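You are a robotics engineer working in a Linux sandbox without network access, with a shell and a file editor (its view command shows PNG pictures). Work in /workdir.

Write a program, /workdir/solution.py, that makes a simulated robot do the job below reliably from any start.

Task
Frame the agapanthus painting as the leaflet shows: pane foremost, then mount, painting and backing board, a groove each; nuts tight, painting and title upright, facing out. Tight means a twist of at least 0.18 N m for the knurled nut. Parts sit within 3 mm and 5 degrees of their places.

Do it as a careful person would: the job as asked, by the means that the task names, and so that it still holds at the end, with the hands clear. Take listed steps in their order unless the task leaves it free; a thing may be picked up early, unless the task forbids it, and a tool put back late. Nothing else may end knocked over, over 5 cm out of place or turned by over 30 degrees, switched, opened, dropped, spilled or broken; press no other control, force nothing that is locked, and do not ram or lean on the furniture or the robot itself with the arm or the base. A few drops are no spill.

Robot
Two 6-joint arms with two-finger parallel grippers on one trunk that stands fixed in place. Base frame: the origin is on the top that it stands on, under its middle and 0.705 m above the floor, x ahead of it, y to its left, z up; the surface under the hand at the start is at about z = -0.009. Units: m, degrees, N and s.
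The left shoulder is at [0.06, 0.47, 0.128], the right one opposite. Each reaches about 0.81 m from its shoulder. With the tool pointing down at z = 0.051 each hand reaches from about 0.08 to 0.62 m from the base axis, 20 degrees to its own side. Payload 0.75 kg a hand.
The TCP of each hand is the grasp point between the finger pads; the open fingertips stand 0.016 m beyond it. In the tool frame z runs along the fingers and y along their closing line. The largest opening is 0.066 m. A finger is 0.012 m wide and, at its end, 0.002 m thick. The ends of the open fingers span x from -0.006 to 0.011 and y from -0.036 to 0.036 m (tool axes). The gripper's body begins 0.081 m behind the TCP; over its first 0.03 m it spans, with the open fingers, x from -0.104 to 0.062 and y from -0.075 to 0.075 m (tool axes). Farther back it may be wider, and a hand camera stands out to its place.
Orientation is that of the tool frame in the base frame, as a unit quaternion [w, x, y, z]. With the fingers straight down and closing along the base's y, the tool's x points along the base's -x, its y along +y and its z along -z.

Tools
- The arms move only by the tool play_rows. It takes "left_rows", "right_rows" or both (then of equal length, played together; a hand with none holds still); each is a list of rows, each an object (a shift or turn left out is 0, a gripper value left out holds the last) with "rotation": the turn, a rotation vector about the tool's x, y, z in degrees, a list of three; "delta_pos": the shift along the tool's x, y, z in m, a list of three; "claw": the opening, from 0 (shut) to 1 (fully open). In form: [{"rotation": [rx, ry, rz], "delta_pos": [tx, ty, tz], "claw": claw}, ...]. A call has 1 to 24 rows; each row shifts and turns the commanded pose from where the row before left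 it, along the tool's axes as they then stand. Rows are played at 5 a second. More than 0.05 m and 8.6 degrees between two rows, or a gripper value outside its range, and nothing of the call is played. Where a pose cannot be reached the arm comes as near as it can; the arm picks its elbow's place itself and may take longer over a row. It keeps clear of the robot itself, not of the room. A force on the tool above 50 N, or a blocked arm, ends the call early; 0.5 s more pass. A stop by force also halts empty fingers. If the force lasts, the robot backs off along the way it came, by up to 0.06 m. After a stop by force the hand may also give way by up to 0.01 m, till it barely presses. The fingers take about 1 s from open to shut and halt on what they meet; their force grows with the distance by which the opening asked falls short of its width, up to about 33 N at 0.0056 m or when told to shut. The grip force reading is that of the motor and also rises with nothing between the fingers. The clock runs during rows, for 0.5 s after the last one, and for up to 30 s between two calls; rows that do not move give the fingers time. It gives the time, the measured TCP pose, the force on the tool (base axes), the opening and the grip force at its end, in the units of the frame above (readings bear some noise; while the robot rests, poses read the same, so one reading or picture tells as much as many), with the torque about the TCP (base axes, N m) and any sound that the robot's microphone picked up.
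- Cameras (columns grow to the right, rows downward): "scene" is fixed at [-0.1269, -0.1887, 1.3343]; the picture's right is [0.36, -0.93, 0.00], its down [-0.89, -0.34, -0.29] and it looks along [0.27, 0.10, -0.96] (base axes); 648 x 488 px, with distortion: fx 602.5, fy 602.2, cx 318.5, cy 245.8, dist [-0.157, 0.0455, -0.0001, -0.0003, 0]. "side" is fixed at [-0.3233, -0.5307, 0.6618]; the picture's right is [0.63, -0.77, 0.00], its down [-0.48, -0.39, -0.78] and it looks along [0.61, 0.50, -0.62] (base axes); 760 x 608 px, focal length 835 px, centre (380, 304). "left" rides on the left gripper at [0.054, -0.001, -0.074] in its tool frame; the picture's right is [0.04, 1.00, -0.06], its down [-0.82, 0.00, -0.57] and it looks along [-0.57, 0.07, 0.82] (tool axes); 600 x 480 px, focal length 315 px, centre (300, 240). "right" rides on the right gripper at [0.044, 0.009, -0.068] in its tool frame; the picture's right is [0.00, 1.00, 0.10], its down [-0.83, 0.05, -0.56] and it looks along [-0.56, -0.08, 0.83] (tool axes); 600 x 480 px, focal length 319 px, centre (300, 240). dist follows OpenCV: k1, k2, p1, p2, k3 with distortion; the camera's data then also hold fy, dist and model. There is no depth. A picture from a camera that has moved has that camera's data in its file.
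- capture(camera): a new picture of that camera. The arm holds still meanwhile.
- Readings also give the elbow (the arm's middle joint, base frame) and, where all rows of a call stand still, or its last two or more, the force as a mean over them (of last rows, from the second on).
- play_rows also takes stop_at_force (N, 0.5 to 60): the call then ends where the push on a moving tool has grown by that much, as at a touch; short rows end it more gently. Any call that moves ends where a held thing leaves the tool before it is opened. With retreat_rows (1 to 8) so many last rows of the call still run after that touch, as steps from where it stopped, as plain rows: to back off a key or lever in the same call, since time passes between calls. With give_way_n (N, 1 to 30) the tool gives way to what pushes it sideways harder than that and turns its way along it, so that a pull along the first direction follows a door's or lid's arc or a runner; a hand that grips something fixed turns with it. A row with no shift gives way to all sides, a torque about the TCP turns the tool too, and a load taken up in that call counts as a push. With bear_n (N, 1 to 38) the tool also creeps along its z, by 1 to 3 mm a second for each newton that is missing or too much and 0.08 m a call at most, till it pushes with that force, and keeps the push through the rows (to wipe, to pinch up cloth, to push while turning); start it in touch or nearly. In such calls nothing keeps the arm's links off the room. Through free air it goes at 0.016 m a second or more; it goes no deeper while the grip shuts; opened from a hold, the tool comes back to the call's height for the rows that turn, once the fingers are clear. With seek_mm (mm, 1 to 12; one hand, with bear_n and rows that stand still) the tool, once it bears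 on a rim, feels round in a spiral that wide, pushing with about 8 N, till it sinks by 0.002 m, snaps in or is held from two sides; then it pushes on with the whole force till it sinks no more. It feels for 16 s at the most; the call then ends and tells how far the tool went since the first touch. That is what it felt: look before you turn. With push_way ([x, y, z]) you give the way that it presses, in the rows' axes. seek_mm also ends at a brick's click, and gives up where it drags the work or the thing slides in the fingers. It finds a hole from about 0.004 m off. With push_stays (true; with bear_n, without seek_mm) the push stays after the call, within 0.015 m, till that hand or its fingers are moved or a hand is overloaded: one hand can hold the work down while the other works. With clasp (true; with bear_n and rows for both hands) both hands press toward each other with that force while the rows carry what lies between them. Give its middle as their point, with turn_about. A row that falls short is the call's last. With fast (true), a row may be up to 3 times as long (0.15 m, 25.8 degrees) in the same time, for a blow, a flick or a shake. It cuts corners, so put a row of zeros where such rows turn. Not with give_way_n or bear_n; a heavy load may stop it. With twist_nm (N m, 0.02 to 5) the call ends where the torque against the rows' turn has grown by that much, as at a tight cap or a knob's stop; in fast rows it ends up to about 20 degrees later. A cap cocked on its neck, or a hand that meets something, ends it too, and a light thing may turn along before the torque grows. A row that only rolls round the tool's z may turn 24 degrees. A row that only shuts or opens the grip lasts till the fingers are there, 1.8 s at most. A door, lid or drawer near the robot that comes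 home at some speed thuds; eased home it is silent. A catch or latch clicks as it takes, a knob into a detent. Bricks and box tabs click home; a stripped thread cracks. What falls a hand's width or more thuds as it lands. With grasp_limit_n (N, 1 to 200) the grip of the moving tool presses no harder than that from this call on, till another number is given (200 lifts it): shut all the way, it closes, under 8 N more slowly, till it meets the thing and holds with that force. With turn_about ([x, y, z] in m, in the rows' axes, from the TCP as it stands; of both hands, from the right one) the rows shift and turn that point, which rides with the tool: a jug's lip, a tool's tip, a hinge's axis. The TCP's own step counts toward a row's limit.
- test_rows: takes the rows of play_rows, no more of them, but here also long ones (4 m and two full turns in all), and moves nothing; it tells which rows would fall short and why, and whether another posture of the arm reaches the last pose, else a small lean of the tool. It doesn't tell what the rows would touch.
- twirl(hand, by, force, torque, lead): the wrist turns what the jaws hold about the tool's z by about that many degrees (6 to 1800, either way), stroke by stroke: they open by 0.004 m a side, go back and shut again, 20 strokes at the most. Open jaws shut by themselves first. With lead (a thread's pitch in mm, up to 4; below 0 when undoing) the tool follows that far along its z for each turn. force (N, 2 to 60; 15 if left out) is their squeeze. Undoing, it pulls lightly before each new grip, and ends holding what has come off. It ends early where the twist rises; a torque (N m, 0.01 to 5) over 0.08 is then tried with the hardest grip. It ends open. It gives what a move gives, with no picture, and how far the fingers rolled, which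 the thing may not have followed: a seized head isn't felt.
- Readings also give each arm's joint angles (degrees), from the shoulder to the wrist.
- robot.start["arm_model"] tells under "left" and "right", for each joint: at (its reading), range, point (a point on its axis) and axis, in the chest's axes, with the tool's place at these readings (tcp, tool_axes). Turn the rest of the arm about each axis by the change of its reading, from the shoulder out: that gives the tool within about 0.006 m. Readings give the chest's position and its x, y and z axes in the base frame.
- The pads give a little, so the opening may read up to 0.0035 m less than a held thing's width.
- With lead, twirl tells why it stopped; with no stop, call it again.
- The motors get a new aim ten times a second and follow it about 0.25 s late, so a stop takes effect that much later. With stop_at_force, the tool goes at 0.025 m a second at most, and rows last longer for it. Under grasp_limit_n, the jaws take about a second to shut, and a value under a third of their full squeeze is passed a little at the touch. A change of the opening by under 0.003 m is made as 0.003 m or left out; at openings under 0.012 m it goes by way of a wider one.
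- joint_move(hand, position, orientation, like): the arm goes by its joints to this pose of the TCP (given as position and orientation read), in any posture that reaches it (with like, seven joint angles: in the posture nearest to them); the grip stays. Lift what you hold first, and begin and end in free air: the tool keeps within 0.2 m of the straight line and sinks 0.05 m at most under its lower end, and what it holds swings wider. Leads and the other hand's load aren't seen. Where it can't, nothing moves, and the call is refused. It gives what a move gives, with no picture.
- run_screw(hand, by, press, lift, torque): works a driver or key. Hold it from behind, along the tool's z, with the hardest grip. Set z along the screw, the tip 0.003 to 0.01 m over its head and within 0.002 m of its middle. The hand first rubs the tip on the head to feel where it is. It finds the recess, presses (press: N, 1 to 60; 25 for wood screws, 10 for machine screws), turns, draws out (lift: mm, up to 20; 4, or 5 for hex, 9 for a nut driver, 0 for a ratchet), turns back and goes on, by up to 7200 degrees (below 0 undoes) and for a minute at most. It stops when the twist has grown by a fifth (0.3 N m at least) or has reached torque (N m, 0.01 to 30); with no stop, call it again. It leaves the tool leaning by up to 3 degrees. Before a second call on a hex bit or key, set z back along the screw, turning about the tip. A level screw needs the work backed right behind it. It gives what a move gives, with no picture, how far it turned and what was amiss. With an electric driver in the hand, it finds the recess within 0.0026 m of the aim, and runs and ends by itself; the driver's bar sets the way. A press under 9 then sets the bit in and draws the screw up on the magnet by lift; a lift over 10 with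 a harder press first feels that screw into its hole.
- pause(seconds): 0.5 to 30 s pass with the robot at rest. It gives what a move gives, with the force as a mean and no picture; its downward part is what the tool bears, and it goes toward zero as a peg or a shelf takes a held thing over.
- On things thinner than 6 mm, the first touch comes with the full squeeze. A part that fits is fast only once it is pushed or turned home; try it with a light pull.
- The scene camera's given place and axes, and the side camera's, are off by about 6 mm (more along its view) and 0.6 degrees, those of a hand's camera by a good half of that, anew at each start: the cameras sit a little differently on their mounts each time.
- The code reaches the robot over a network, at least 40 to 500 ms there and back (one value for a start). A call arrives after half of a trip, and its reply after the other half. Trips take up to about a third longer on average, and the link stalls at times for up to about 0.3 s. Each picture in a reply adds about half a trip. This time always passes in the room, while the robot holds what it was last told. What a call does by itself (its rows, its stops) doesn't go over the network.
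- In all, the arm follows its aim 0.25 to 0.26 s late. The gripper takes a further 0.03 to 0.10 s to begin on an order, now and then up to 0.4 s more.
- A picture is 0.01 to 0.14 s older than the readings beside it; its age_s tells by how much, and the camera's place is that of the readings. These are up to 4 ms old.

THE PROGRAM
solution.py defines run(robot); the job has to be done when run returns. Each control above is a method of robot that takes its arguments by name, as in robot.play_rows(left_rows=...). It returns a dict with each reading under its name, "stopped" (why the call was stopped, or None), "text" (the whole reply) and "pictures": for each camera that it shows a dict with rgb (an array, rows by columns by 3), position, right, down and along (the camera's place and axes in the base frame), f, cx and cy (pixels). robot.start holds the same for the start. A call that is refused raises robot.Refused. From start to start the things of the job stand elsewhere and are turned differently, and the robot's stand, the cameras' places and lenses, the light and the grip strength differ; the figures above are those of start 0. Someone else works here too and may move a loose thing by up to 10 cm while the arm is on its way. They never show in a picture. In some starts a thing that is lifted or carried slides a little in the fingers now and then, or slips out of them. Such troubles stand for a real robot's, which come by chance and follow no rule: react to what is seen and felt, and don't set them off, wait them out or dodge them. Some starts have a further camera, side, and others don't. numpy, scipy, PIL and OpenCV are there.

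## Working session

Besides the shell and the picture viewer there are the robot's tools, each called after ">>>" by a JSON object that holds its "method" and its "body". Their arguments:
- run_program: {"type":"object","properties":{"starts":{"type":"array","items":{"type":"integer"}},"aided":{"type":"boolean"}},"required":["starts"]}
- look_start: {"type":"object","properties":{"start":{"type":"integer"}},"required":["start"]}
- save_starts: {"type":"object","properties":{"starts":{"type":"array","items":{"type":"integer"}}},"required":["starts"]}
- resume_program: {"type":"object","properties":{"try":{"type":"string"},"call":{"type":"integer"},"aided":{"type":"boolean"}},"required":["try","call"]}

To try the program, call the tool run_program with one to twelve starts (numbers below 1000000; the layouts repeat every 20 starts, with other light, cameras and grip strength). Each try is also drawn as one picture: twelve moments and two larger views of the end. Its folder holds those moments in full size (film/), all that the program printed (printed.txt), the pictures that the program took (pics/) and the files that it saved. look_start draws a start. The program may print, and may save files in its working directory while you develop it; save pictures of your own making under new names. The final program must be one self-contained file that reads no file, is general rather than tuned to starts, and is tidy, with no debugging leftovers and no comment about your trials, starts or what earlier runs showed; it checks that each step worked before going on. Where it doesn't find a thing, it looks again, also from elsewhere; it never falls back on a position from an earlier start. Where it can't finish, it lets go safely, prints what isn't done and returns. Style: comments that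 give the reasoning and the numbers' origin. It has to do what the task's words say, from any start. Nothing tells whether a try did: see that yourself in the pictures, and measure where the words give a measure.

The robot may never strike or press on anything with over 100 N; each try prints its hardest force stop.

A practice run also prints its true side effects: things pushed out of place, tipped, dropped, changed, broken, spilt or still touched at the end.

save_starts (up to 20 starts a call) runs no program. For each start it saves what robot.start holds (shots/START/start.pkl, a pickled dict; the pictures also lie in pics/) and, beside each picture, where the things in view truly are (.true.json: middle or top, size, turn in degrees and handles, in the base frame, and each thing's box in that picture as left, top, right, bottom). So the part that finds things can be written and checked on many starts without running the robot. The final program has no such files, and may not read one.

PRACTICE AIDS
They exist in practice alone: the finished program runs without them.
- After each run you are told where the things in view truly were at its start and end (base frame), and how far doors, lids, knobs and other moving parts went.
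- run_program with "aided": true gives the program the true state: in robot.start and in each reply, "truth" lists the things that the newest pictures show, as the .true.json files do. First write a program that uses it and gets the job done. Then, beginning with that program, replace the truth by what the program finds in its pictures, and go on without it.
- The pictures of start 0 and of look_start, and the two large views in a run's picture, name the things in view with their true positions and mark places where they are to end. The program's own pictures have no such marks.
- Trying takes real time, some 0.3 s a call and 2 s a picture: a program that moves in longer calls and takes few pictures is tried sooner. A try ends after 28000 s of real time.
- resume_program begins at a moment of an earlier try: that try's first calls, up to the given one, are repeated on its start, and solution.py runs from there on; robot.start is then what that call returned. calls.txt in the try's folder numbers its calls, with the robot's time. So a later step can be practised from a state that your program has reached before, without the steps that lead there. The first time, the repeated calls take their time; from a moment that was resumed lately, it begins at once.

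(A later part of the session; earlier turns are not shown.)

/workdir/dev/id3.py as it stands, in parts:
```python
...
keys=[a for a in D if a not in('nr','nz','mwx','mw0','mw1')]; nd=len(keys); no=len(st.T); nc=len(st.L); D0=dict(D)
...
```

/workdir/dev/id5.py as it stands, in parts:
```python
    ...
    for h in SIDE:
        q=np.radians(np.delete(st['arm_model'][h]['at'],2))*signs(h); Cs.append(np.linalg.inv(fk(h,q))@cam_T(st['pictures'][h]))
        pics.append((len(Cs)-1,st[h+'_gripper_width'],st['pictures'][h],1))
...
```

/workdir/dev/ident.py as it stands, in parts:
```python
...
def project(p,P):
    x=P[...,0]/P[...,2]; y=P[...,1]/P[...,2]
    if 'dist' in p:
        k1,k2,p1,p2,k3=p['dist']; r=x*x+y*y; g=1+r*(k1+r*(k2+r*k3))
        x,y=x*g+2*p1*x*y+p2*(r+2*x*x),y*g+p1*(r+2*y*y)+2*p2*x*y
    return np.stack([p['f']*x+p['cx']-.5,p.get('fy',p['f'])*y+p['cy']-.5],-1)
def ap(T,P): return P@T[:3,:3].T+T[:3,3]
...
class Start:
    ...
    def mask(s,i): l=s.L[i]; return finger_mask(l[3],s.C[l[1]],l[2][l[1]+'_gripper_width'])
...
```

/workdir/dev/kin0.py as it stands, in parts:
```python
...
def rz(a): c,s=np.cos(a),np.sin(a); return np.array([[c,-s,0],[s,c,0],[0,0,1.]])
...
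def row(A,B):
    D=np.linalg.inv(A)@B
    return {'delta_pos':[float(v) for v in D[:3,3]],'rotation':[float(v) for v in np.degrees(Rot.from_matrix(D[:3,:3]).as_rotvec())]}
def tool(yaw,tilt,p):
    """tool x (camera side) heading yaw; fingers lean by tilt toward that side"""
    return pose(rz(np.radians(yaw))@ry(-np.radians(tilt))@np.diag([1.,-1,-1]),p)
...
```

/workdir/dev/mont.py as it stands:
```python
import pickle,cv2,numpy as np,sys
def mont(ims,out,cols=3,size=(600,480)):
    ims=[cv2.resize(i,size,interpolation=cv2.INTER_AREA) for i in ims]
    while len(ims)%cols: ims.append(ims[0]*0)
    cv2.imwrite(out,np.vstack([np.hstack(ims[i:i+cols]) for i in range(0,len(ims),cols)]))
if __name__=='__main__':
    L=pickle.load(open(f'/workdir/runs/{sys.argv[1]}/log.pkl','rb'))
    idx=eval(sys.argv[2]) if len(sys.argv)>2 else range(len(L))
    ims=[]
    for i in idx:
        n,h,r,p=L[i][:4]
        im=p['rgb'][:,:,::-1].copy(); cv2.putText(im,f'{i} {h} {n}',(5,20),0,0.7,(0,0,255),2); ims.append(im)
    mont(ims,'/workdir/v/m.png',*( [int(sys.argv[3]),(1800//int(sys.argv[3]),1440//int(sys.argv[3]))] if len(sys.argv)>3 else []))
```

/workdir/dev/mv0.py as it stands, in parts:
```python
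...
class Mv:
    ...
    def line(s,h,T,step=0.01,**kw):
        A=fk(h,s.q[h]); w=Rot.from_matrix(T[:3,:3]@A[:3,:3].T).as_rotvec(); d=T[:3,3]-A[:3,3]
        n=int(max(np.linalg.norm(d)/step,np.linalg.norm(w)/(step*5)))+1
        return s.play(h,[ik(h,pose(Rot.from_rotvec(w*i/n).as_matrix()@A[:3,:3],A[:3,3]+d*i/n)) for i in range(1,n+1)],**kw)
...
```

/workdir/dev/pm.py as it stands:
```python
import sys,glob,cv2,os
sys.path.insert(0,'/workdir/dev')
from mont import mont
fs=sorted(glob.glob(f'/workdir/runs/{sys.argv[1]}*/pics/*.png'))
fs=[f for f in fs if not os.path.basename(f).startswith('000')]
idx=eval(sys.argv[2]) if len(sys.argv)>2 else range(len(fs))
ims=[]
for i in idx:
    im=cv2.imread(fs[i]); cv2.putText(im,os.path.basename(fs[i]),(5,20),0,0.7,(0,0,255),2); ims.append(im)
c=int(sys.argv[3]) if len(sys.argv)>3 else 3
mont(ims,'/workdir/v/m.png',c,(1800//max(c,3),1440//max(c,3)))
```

View /workdir/v/lay.png

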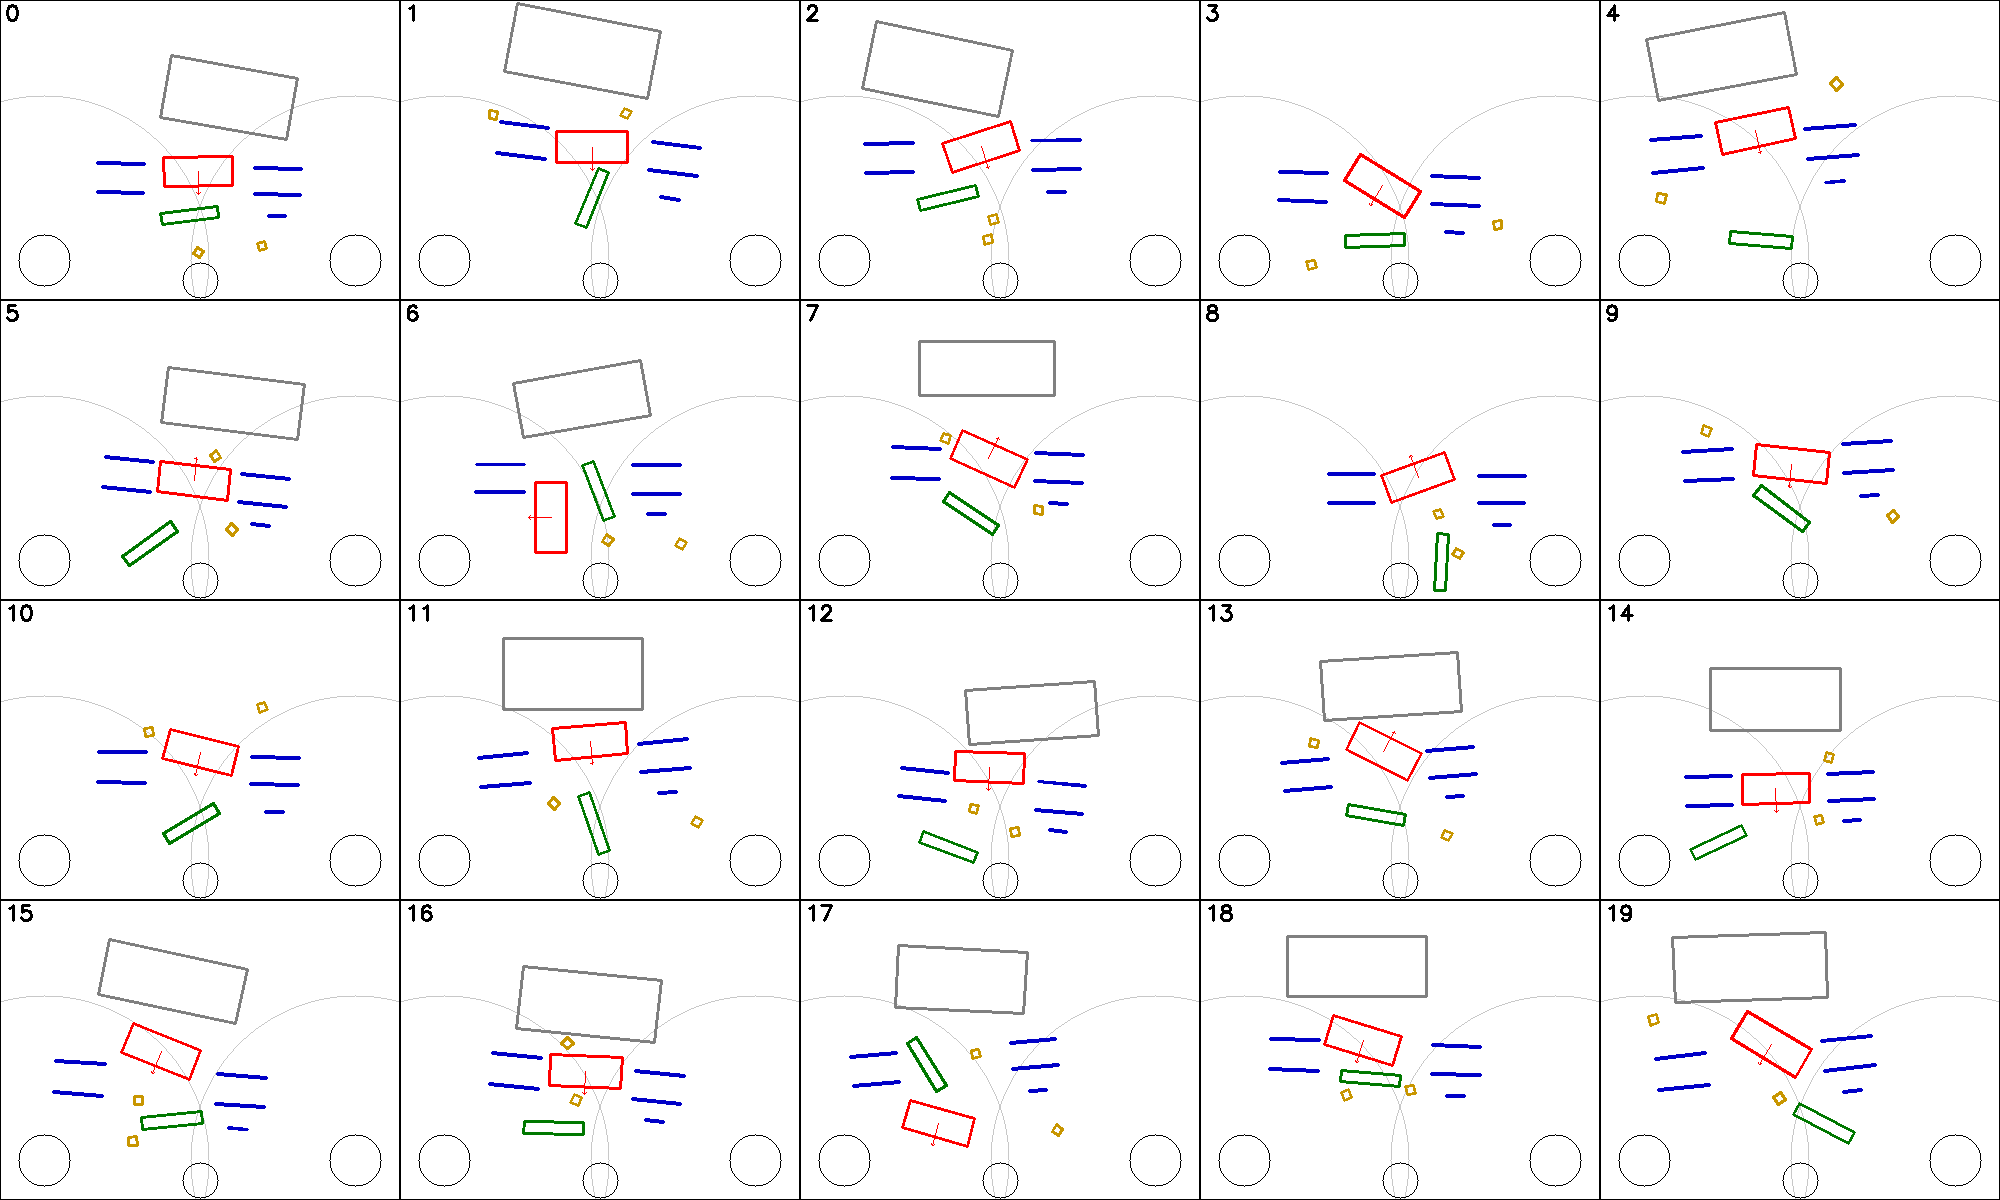

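```bash
cd /workdir && cat > dev/reach.py <<'E'
exec(open('dev/kin0.py').read())
import json,glob
np.set_printoptions(precision=3,suppress=True,linewidth=200)
for s in range(20):
    th=[t for f in glob.glob(f'shots/{s}/pics/*.true.json') for t in json.load(open(f))['things']]
    F=[t for t in th if 'standing' in t['name']][0]; k=F['size'][0]/.22
    R=rz(np.radians(F['yaw'])); st=pickle.load(open(f'shots/{s}/start.pkl','rb'))
    d=[[np.hypot(*(np.array(F['centre'])+R@[sx*.0827*k,.00265,0]-[.06,.47*h,0])[:2]) for h in(1,-1)] for sx in(-1,1)]
    print(s,np.ravel(d),'top',F['foot_top_z'][1],'L',np.array(st['left_position']),'R',np.array(st['right_position']))
E
python3 dev/reach.py; python3 dev/mont.py 006_start0 "[1,4,26,28,32,36]" 3
```

```text
0 [0.472 0.615 0.608 0.482] top 0.153 L [ 0.29  -0.002  0.224] R [ 0.299 -0.444  0.282]
1 [0.503 0.669 0.63  0.537] top 0.174 L [0.352 0.046 0.232] R [ 0.304 -0.288  0.278]
2 [0.464 0.685 0.615 0.584] top 0.149 L [0.344 0.083 0.226] R [ 0.373 -0.266  0.227]
3 [0.443 0.648 0.521 0.489] top 0.158 L [0.395 0.469 0.204] R [ 0.251 -0.336  0.361]
4 [0.453 0.786 0.587 0.665] top 0.155 L [0.325 0.143 0.232] R [ 0.315 -0.162  0.232]
5 [0.579 0.468 0.447 0.62 ] top 0.139 L [0.341 0.098 0.225] R [ 0.325 -0.142  0.246]
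6 [0.386 0.65  0.328 0.617] top 0.15 L [0.289 0.028 0.228] R [ 0.295 -0.298  0.348]
7 [0.577 0.51  0.494 0.67 ] top 0.132 L [0.29  0.006 0.221] R [ 0.3   -0.292  0.347]
8 [0.658 0.439 0.505 0.535] top 0.151 L [0.397 0.469 0.272] R [ 0.321 -0.473  0.276]
9 [0.471 0.653 0.599 0.502] top 0.162 L [0.396 0.471 0.265] R [ 0.349 -0.403  0.269]
10 [0.526 0.647 0.631 0.497] top 0.174 L [0.397 0.469 0.267] R [ 0.314 -0.345  0.272]
11 [0.504 0.683 0.64  0.558] top 0.17 L [0.35  0.057 0.234] R [ 0.344 -0.237  0.234]
12 [0.46  0.649 0.588 0.509] top 0.139 L [0.353 0.034 0.223] R [ 0.29  -0.203  0.308]
13 [0.57  0.536 0.503 0.693] top 0.15 L [0.347 0.071 0.232] R [ 0.395 -0.37   0.234]
14 [0.387 0.657 0.522 0.516] top 0.141 L [0.289 0.024 0.228] R [ 0.327 -0.261  0.282]
15 [0.456 0.755 0.525 0.591] top 0.146 L [0.331 0.127 0.226] R [ 0.324 -0.143  0.226]
16 [0.442 0.655 0.575 0.508] top 0.14 L [0.341 0.098 0.223] R [ 0.305 -0.18   0.269]
17 [0.252 0.74  0.371 0.589] top 0.136 L [0.343 0.092 0.223] R [ 0.327 -0.137  0.244]
18 [0.481 0.764 0.555 0.608] top 0.142 L [0.34  0.102 0.265] R [ 0.311 -0.17   0.25 ]
19 [0.505 0.743 0.553 0.573] top 0.153 L [0.344 0.085 0.23 ] R [ 0.365 -0.204  0.232]
```

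View /workdir/v/m.png

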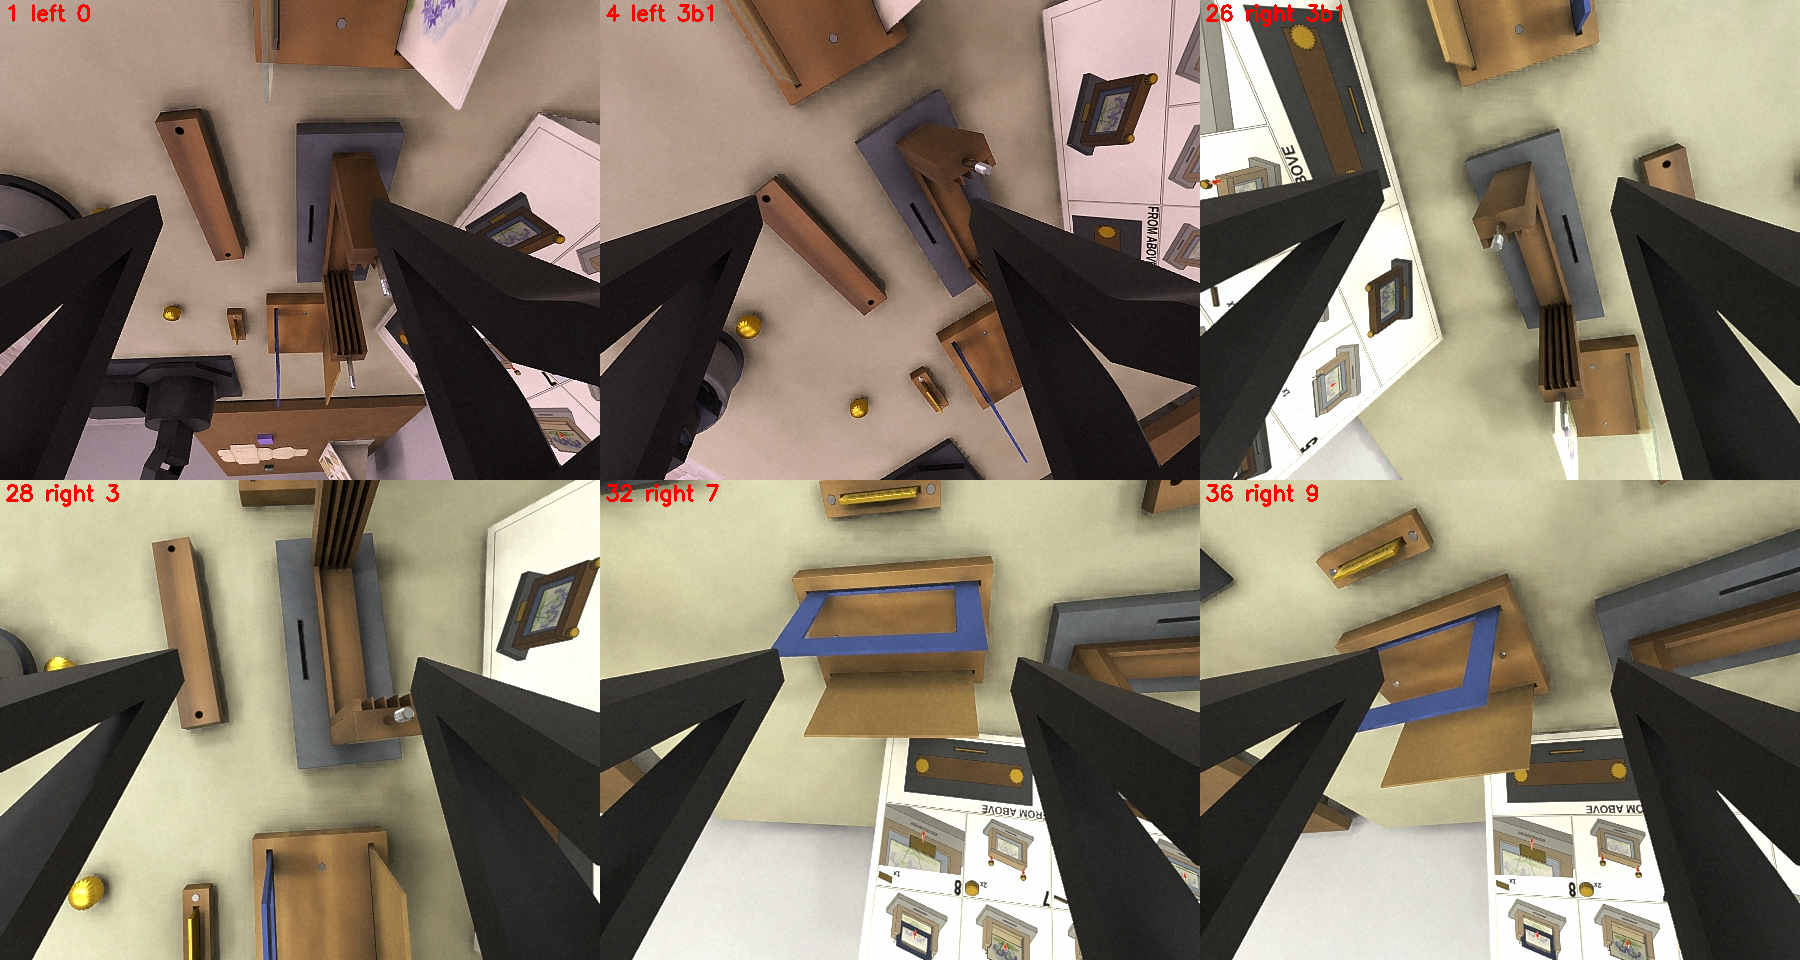

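```bash
mkdir -p /workdir/src && cd /workdir && cat > src/a_geo.py <<'E'
"""Frame the agapanthus painting with two soft-jointed arms.

The grooves leave about 1 mm of play, while the arms are read some degrees wrong and stick
and slip by millimetres. So the program
  * keeps one estimate (a Kalman filter) of the parts' places and of the arms' and cameras'
    errors, and feeds it by fitting the parts' edges to every picture,
  * lets the idle hand's camera watch each part just before it goes in, and
  * closes the loop on the joint readings before every touch.
The steps follow the leaflet: backing board, painting, mount, pane, top rail, nuts, title.

Lengths are in metres and angles in radians, unless a table says mm. A pose is a 4 x 4 matrix.
"""
import itertools

import cv2
import numpy as np
from numpy.linalg import inv, norm
from scipy.spatial.transform import Rotation

MM = 1e-3
DEG = np.pi / 180
X, Y, Z = 0, 1, 2
SIDE = {'left': 1, 'right': -1}


class Trouble(Exception):
    """A step did not work out; the text tells what was seen or felt."""


# ------------------------------------------------------------------------------- geometry

def shift(x=0.0, y=0.0, z=0.0):
    pose = np.eye(4)
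    pose[:3, 3] = x, y, z
    return pose


def turn(axis, angle):
    """The turn about one axis; an array of angles gives an array of poses."""
    i, j = (axis + 1) % 3, (axis + 2) % 3
    pose = np.zeros(np.shape(angle) + (4, 4))
    pose[..., axis, axis] = pose[..., 3, 3] = 1
    pose[..., i, i] = pose[..., j, j] = np.cos(angle)
    pose[..., j, i] = np.sin(angle)
    pose[..., i, j] = -pose[..., j, i]
    return pose


def from_vector(vector):
    """The pose for six numbers: a shift and a rotation vector."""
    vector = np.array(vector, float)
    pose = np.zeros(vector.shape[:-1] + (4, 4))
    pose[..., :3, :3] = Rotation.from_rotvec(vector[..., 3:]).as_matrix()
    pose[..., :3, 3] = vector[..., :3]
    pose[..., 3, 3] = 1
    return pose


def to_vector(pose):
    rotation = Rotation.from_matrix(np.array(pose[..., :3, :3])).as_rotvec()
    return np.concatenate([pose[..., :3, 3], rotation], -1)


def carry(pose, points):
    """Points given in a pose's own axes, in the axes that the pose is given in."""
    points = np.asarray(points, float)
    offset = pose[..., None, :3, 3] if pose.ndim > 2 and points.ndim > 1 else pose[..., :3, 3]
    return points @ np.swapaxes(pose[..., :3, :3], -1, -2) + offset


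def heading(pose):
    return np.arctan2(pose[..., Y, X], pose[..., X, X])


def wrap(angle):
    return (angle + np.pi) % (2 * np.pi) - np.pi


def pointing_down(yaw, tilt=0.0):
    """Tool axes with the camera's side toward yaw and the fingers leaning that way by tilt."""
    return turn(Z, yaw) @ turn(Y, -tilt) @ turn(X, np.pi)


def between(start, end, step):
    """Poses on the straight way from start (left out) to end; 0.2 m of lever count a turn."""
    way = to_vector(inv(start) @ end)
    count = int(max(norm(way[:3]), 0.2 * norm(way[3:])) / step) + 1
    return start @ from_vector(np.arange(1, count + 1)[:, None] / count * way)


# ----------------------------------------------------------------------------- kinematics
# Link lengths as robot.start["arm_model"] gives them. Of the seven angles read, the third is
# a dummy, and the left arm counts its three rolling joints the other way round.

UPPER_ARM = (0.05955, 0.0, 0.3)
FOREARM = 0.3
HAND = 0.1997
# Some degrees inside the joints' ranges, and off the stretched elbow and the straight wrist,
# where the robot would choose another posture for the same row.
JOINT_LOW = np.array([-150, -98, 24, -168, 12, -171]) * DEG
JOINT_HIGH = np.array([150, 67, 165, 168, 123, 171]) * DEG
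MAX_OPENING = 0.066
FINGERTIP = 0.0155          # beyond the TCP
PAD_MIDDLE = 0.0025         # along the tool's x: the fingers' ends span -6 to 11 mm


def shoulder(side):
    return np.array([0.06, 0.47 * SIDE[side], 0.128])


def links(side, q):
    """Poses of the upper arm, the forearm and the tool at joint angles q (..., 6)."""
    upper = shift(*shoulder(side)) @ turn(Z, q[..., 0]) @ turn(Y, q[..., 1])
    fore = upper @ shift(*UPPER_ARM) @ turn(Y, q[..., 2])
    wrist = turn(Z, q[..., 3]) @ turn(Y, q[..., 4]) @ turn(Z, q[..., 5])
    return upper, fore, fore @ shift(z=FOREARM) @ wrist @ shift(z=HAND)


def tool_at(side, q):
    return links(side, q)[2]


def joints_for(side, tool):
    """Joint angles (elbow up, wrist bent down) for tool poses; see in_range for the reach."""
    wrist = tool[..., :3, 3] - HAND * tool[..., :3, Z] - shoulder(side)
    upper, crank = norm(UPPER_ARM), np.arctan2(UPPER_ARM[X], UPPER_ARM[Z])
    cosine = ((wrist ** 2).sum(-1) - upper ** 2 - FOREARM ** 2) / (2 * upper * FOREARM)
    bend = np.arccos(np.clip(cosine, -1, 1))
    q0 = np.arctan2(wrist[..., Y], wrist[..., X])
    q1 = (np.arctan2(np.hypot(wrist[..., X], wrist[..., Y]), wrist[..., Z]) - crank
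          - np.arctan2(FOREARM * np.sin(bend), upper + FOREARM * np.cos(bend)))
    q2 = bend + crank
    rest = np.swapaxes(turn(Z, q0) @ turn(Y, q1 + q2), -1, -2) @ tool
    return np.stack([q0, q1, q2, np.arctan2(rest[..., Y, Z], rest[..., X, Z]),
                     np.arccos(np.clip(rest[..., Z, Z], -1, 1)),
                     np.arctan2(rest[..., Z, Y], -rest[..., Z, X])], -1)


def joint_room(q):
    """The angle left to the nearest end of a joint's range."""
    return np.minimum(q - JOINT_LOW, JOINT_HIGH - q).min(-1)


def in_range(q):
    return joint_room(q) >= 0


def hand_balls(opening):
    """Balls (x, y, z, radius; tool axes) that cover the gripper, the fingers first.

    The fingers are wedges that widen from the tip; their outline is measured in the hand
    cameras' pictures, the body's is from the robot's description (all in mm).
    """
    finger = [(-1, 1, 12, 3.5), (6, 1, 12, 3.5), (-2.5, 2.5, 4, 4.5), (7, 2.5, 4, 4.5),
              (-4, 4.5, -6, 6), (7.5, 4.5, -6, 6), (-6, 7, -18, 8), (8, 7, -18, 8),
              (-11, 10, -33, 11), (9, 10, -33, 11), (-19, 11, -52, 15), (11, 11, -52, 15)]
    fingers = [(x, sign * (opening / 2 / MM + y), z, radius)
               for x, y, z, radius in finger for sign in (1, -1)]
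    slide = [(0, y, -88, 28) for y in (-52, -26, 0, 26, 52)]
    body = [(50, 0, -78, 20), (38, 0, -105, 26), (-83, 0, -108, 34), (-45, 0, -115, 30),
            (0, 0, -120, 40), (0, 0, -160, 40), (0, 0, -200, 42)]
    return np.array(fingers + slide + body) * MM


FINGER_BALLS = 24
UPPER_BALLS = np.array([(0, 0, 0.14, 0.045), (0, 0, 0.22, 0.045), (0.005, 0, 0.29, 0.05)])
FORE_BALLS = np.array([(0, 0, z, radius) for z, radius in
                       ((0, 0.055), (0.06, 0.042), (0.12, 0.04), (0.18, 0.045), (0.24, 0.045))])


def arm_balls(side, q, on_tool):
    """Centres (..., n, 3) and radii (n) of the balls on the tool and those that cover the arm."""
    groups = list(zip(links(side, q), (UPPER_BALLS, FORE_BALLS, on_tool)))[::-1]
    return (np.concatenate([carry(pose, balls[:, :3]) for pose, balls in groups], -2),
            np.concatenate([balls[:, 3] for _, balls in groups]))
E
cat > dev/crop.py <<'E'
import sys,pickle,cv2,numpy as np
exec(open('/workdir/dev/ident.py').read())
ims=[]
for st in (0,1,7,16):
    s=pickle.load(open(f'/workdir/dev/fitb{st}.pkl','rb'))
    print(type(s), s.keys() if isinstance(s,dict) else [type(v) for v in s])
    break
E
python3 dev/crop.py; cat dev/id2.py dev/id3.py; ls runs/005_start0/pics | grep png | tr '\n' ' '
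```

```text
<class 'tuple'> [<class 'dict'>, <class 'list'>, <class 'list'>, <class 'float'>, <class 'float'>, <class 'dict'>]
exec(open('/workdir/dev/ident.py').read())
from mont import mont
cv2.setNumThreads(1)
k=int(sys.argv[1])
st=Start(f'/workdir/runs/006_start{k}/log.pkl'); st.cam=pickle.load(open('cams0.pkl','rb'))[k]
keys=[a for a in D if a not in('nr','nz','mwx','mw0','mw1')]; nd=len(keys); no=len(st.T); nc=len(st.L); D0=dict(D)
N=nd+6*no+8+6*nc
for l in st.L: l[3]['dist']=[0.,0,0,0,0]
intr=np.zeros(8)
for it,sg in enumerate([3,3,2.5,2,2,1.5,1.5,1,1,.8,.6,.6,.6]):
    S=shapes(D); Sd=[shapes({**D,a:D[a]+0.01}) for a in keys]
    H=np.zeros((N,N)); g=np.zeros(N); E=[]; ims=[]; per=[]; stat={}
    for i,(nm,h,r,p) in enumerate(st.L):
        prep(p); Ms=st.Ms(i); sm=samples(p,Ms,st.kinds,S,st.mask(i)); P=local(sm,st.kinds,S); Pc=campts(sm,Ms,P)
        n,pos,stg=profile(p,sm,7); e,ok=match(pos,stg,sg); del p['gx'],p['gy']
        A=np.einsum('ni,nij->nj',n,dproj(p,Pc)); o=sm[:,0].astype(int); AM=np.einsum('ni,nij->nj',A,np.array(Ms)[o][:,:3,:3])
        J=np.zeros((len(e),nd+6*no+14))
        for j in range(nd): J[:,j]=((local(sm,st.kinds,Sd[j])-P)*AM).sum(1)/0.01
        sc=np.array([st.sc,st.sc,st.sz]); Jo=np.einsum('ni,nij->nj',AM/sc,twistJ(P*sc))
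        for j in range(no): J[o==j,nd+6*j:nd+6*j+6]=Jo[o==j]
        b=nd+6*no+(0 if h=='left' else 4); xy=Pc[:,:2]/Pc[:,2:]
        J[:,b]=(n*xy).sum(1); J[:,b+1:b+3]=n; J[:,b+3]=p['f']*(n*xy).sum(1)*(xy**2).sum(1)
        J[:,-6:]=np.einsum('ni,nij->nj',A,twistJ(Pc))
        w=ok/(1+(e/sg)**2)**2; idx=np.r_[np.arange(nd+6*no+8),nd+6*no+8+6*i+np.arange(6)]
        H[np.ix_(idx,idx)]+=(J.T*w)@J; g[idx]+=(J.T*w)@e; E.append(np.where(ok,e,9)); per.append(float((abs(E[-1])<.7).mean()))
        for s_,e_ in zip(sm,E[-1]): stat.setdefault((st.kinds[int(s_[0])],int(s_[1])),[]).append(e_)
        if it==12: ims.append(draw(p,sm,E[-1]))
    pr=np.r_[[1e4 if a in('bx','shz') else 0.05 for a in keys],np.concatenate([[1e5,1e5,1e14,1e14,1e14,1e3] if kk in('frame','rail','holder','rack') else [1e5,1e5,1e6,1e2,1e5,1e3] for kk in st.kinds]),[1e9 if it<6 else 0.1]*8,[1e2]*(6*nc)]
    d=np.linalg.solve(H+np.diag(pr),g)
    for j,a in enumerate(keys): D[a]+=d[j]
    for j in range(no): st.T[j]=st.T[j]@expT(d[nd+6*j:nd+6*j+6])
    di=d[nd+6*no:nd+6*no+8]; intr+=di
    for i,(nm,h,r,p) in enumerate(st.L):
        st.cam[i]=st.cam[i]@np.linalg.inv(expT(d[nd+6*no+8+6*i:][:6])); x=di[:4] if h=='left' else di[4:]
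        p['f']+=x[0]; p['cx']+=x[1]; p['cy']+=x[2]; p['dist'][0]+=x[3]
    E=np.concatenate(E)
print(k,'inl',(abs(E)<.7).mean(),'med',np.median(abs(E[abs(E)<1])),'intr',np.round(intr,4).tolist(),st.sc,st.sz,'min',np.sort(per)[:4])
pickle.dump((D,st.T,st.cam,st.sc,st.sz,stat),open(f'fit{k}.pkl','wb'))
for i,im in enumerate(ims): cv2.imwrite(f'/workdir/v/f{k}_{i}.jpg',im)
for i in range(4):
    l=np.linalg.inv(st.T[3+i//2])@st.T[5+i]; print('  sheet',l[:3,3]*1e3/[st.sc,st.sc,st.sz],np.degrees(Rot.from_matrix(l[:3,:3]).as_rotvec()))
l=np.linalg.inv(st.T[2])@st.T[9]; print('  title',l[:3,3]*1e3/[st.sc,st.sc,st.sz],np.degrees(Rot.from_matrix(l[:3,:3]).as_rotvec()))
for j in (2,4):
    l=np.linalg.inv(st.T[3])@st.T[j]; print('  rel',l[:3,3]*1e3/[st.sc,st.sc,st.sz],np.degrees(Rot.from_matrix(l[:3,:3]).as_rotvec()))
exec(open('/workdir/dev/ident.py').read())
from mont import mont
cv2.setNumThreads(1)
k=int(sys.argv[1])
st=Start(f'/workdir/runs/006_start{k}/log.pkl'); st.cam=pickle.load(open('cams0.pkl','rb'))[k]
D.update(pickle.load(open('fit16.pkl','rb'))[0]); D.update(g0=-7.8,gm=2.9,sy=2.7,sx=82.6,str=2.0,sz=30.3,pz=131.2,stz=160.5)
_,st.T,st.cam=pickle.load(open(f'fit{k}.pkl','rb'))[:3]
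keys=[a for a in D if a not in('nr','nz','mwx','mw0','mw1')]; nd=len(keys); no=len(st.T); nc=len(st.L); D0=dict(D)
N=nd+6*no+8+6*nc
for l in st.L: l[3]['dist']=[0.,0,0,0,0]
intr=np.zeros(8)
for it,sg in enumerate([2,1.5,1.5,1.5,1,1,1,1,1,.8,.6,.6,.6]):
    S=shapes(D); Sd=[shapes({**D,a:D[a]+0.01}) for a in keys]
    H=np.zeros((N,N)); g=np.zeros(N); E=[]; ims=[]; per=[]; stat={}
    for i,(nm,h,r,p) in enumerate(st.L):
        prep(p); Ms=st.Ms(i); sm=samples(p,Ms,st.kinds,S,st.mask(i)); P=local(sm,st.kinds,S); Pc=campts(sm,Ms,P)
        n,pos,stg=profile(p,sm,7); e,ok=match(pos,stg,sg); del p['gx'],p['gy']
        A=np.einsum('ni,nij->nj',n,dproj(p,Pc)); o=sm[:,0].astype(int); AM=np.einsum('ni,nij->nj',A,np.array(Ms)[o][:,:3,:3])
        J=np.zeros((len(e),nd+6*no+14))
        for j in range(nd): J[:,j]=((local(sm,st.kinds,Sd[j])-P)*AM).sum(1)/0.01
        sc=np.array([st.sc,st.sc,st.sz]); Jo=np.einsum('ni,nij->nj',AM/sc,twistJ(P*sc))
        for j in range(no): J[o==j,nd+6*j:nd+6*j+6]=Jo[o==j]
        b=nd+6*no+(0 if h=='left' else 4); xy=Pc[:,:2]/Pc[:,2:]
        J[:,b]=(n*xy).sum(1); J[:,b+1:b+3]=n; J[:,b+3]=p['f']*(n*xy).sum(1)*(xy**2).sum(1)
        J[:,-6:]=np.einsum('ni,nij->nj',A,twistJ(Pc))
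        w=ok/(1+(e/sg)**2)**2; idx=np.r_[np.arange(nd+6*no+8),nd+6*no+8+6*i+np.arange(6)]
        H[np.ix_(idx,idx)]+=(J.T*w)@J; g[idx]+=(J.T*w)@e; E.append(np.where(ok,e,9)); per.append(float((abs(E[-1])<.7).mean()))
        for s_,e_ in zip(sm,E[-1]): stat.setdefault((st.kinds[int(s_[0])],int(s_[1])),[]).append(e_)
        if it==12: ims.append(draw(p,sm,E[-1]))
    pr=np.r_[[1e4 if a in('bx','shz') else 0.05 for a in keys],np.concatenate([[1e5,1e5,1e14,1e14,1e14,1e3] if kk in('frame','rail','holder','rack') else [1e5,1e5,1e6,1e2,1e5,1e3] for kk in st.kinds]),[1e14]*8,[1e2]*(6*nc)]
    d=np.linalg.solve(H+np.diag(pr),g)
    for j,a in enumerate(keys): D[a]+=d[j]
    for j in range(no): st.T[j]=st.T[j]@expT(d[nd+6*j:nd+6*j+6])
    di=d[nd+6*no:nd+6*no+8]; intr+=di
    for i,(nm,h,r,p) in enumerate(st.L):
        st.cam[i]=st.cam[i]@np.linalg.inv(expT(d[nd+6*no+8+6*i:][:6])); x=di[:4] if h=='left' else di[4:]
        p['f']+=x[0]; p['cx']+=x[1]; p['cy']+=x[2]; p['dist'][0]+=x[3]
    E=np.concatenate(E)
print(k,'inl',(abs(E)<.7).mean(),'med',np.median(abs(E[abs(E)<1])),'intr',np.round(intr,4).tolist(),st.sc,st.sz,'min',np.sort(per)[:4])
pickle.dump((D,st.T,st.cam,st.sc,st.sz,stat),open(f'fitb{k}.pkl','wb'))
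for i,im in enumerate(ims): cv2.imwrite(f'/workdir/v/f{k}_{i}.jpg',im)
for i in range(4):
    l=np.linalg.inv(st.T[3+i//2])@st.T[5+i]; print('  sheet',l[:3,3]*1e3/[st.sc,st.sc,st.sz],np.degrees(Rot.from_matrix(l[:3,:3]).as_rotvec()))
l=np.linalg.inv(st.T[2])@st.T[9]; print('  title',l[:3,3]*1e3/[st.sc,st.sc,st.sz],np.degrees(Rot.from_matrix(l[:3,:3]).as_rotvec()))
for j in (2,4):
    l=np.linalg.inv(st.T[3])@st.T[j]; print('  rel',l[:3,3]*1e3/[st.sc,st.sc,st.sz],np.degrees(Rot.from_matrix(l[:3,:3]).as_rotvec()))
000_left.png 000_right.png 000_scene.png 000_side.png 005_right.png 008_right.png 010_right.png 011_left.png 012_side.png 013_scene.png 015_left.png 019_right.png 026_left.png 028_scene.png 038_side.png 
```

```bash
cd /workdir && cat > dev/crop.py <<'E'
import sys,pickle,cv2,numpy as np
exec(open('/workdir/dev/ident.py').read())
def rectify(p,cam,T,xs,zs):
    g=np.stack(np.broadcast_arrays(xs[None],0,zs[:,None]),-1)
    u=project(p,ap(np.linalg.inv(cam)@T,g)).astype(np.float32)
    return cv2.remap(p['rgb'][:,:,::-1].copy(),u,None,cv2.INTER_CUBIC),u
A=[];B=[]
for k in (0,1,7,16):
    st=Start(f'/workdir/runs/006_start{k}/log.pkl'); D_,st.T,st.cam=pickle.load(open(f'/workdir/dev/fitb{k}.pkl','rb'))[:3]
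    S=np.diag([st.sc,st.sc,st.sz,1])
    m=[t for t in st.tr if 'mount' in t['name']][0]; Tm=min(st.T[5:9],key=lambda T:np.linalg.norm(T[:2,3]-m['centre'][:2]))
    best=[]
    for i,l in enumerate(st.L):
        im,u=rectify(l[3],st.cam[i],Tm@S,np.arange(-80,80,.4)/1e3,np.arange(110,-10,-.4)/1e3)
        ui=u.astype(int); ok=(ui>0).all(-1)&(ui<[599,479]).all(-1)
        if not ok.all(): continue
        best.append((cv2.contourArea(np.array([u[0,0],u[0,-1],u[-1,-1],u[-1,0]]))*(1-st.mask(i)[ui[...,1],ui[...,0]].mean())**4,im))
    im=max(best,key=lambda b:b[0])[1]
    for x in range(-70,71,10): cv2.line(im,(int((x+80)*2.5),140),(int((x+80)*2.5),146),(0,0,255))
    for z in range(0,110,10): cv2.line(im,(197,int((110-z)*2.5)),(203,int((110-z)*2.5)),(0,0,255))
    A.append(im)
    c=[]
    for n in [t for t in st.tr if 'nut' in t['name']]:
        for i,l in enumerate(st.L):
            d=np.array(n['centre'])-st.cam[i][:3,3]; T=pose(rz(np.arctan2(d[1],d[0])-np.pi/2),[*n['centre'][:2],n['foot_top_z'][0]])
            if d@st.cam[i][:3,2]<0.05: continue
            im,u=rectify(l[3],st.cam[i],T@S,np.arange(-25,25,.25)/1e3,np.arange(35,-15,-.25)/1e3)
            ui=u.astype(int); ok=(ui>0).all(-1)&(ui<[599,479]).all(-1)
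            if ok.all() and st.mask(i)[ui[...,1],ui[...,0]].mean()<.2: c.append((np.linalg.norm(d)/(np.hypot(*d[:2])/np.linalg.norm(d)),im))
    c.sort(key=lambda a:a[0]); B+=[a[1] for a in c[:2]]
cv2.imwrite('/workdir/v/m.png',np.vstack([np.hstack(A),np.hstack(B)]))
E
python3 dev/crop.py; cp v/m.png v/m1.png; python3 dev/pm.py 005 "[0,1,2,3,6,7]"
```

```text
(no output)
```

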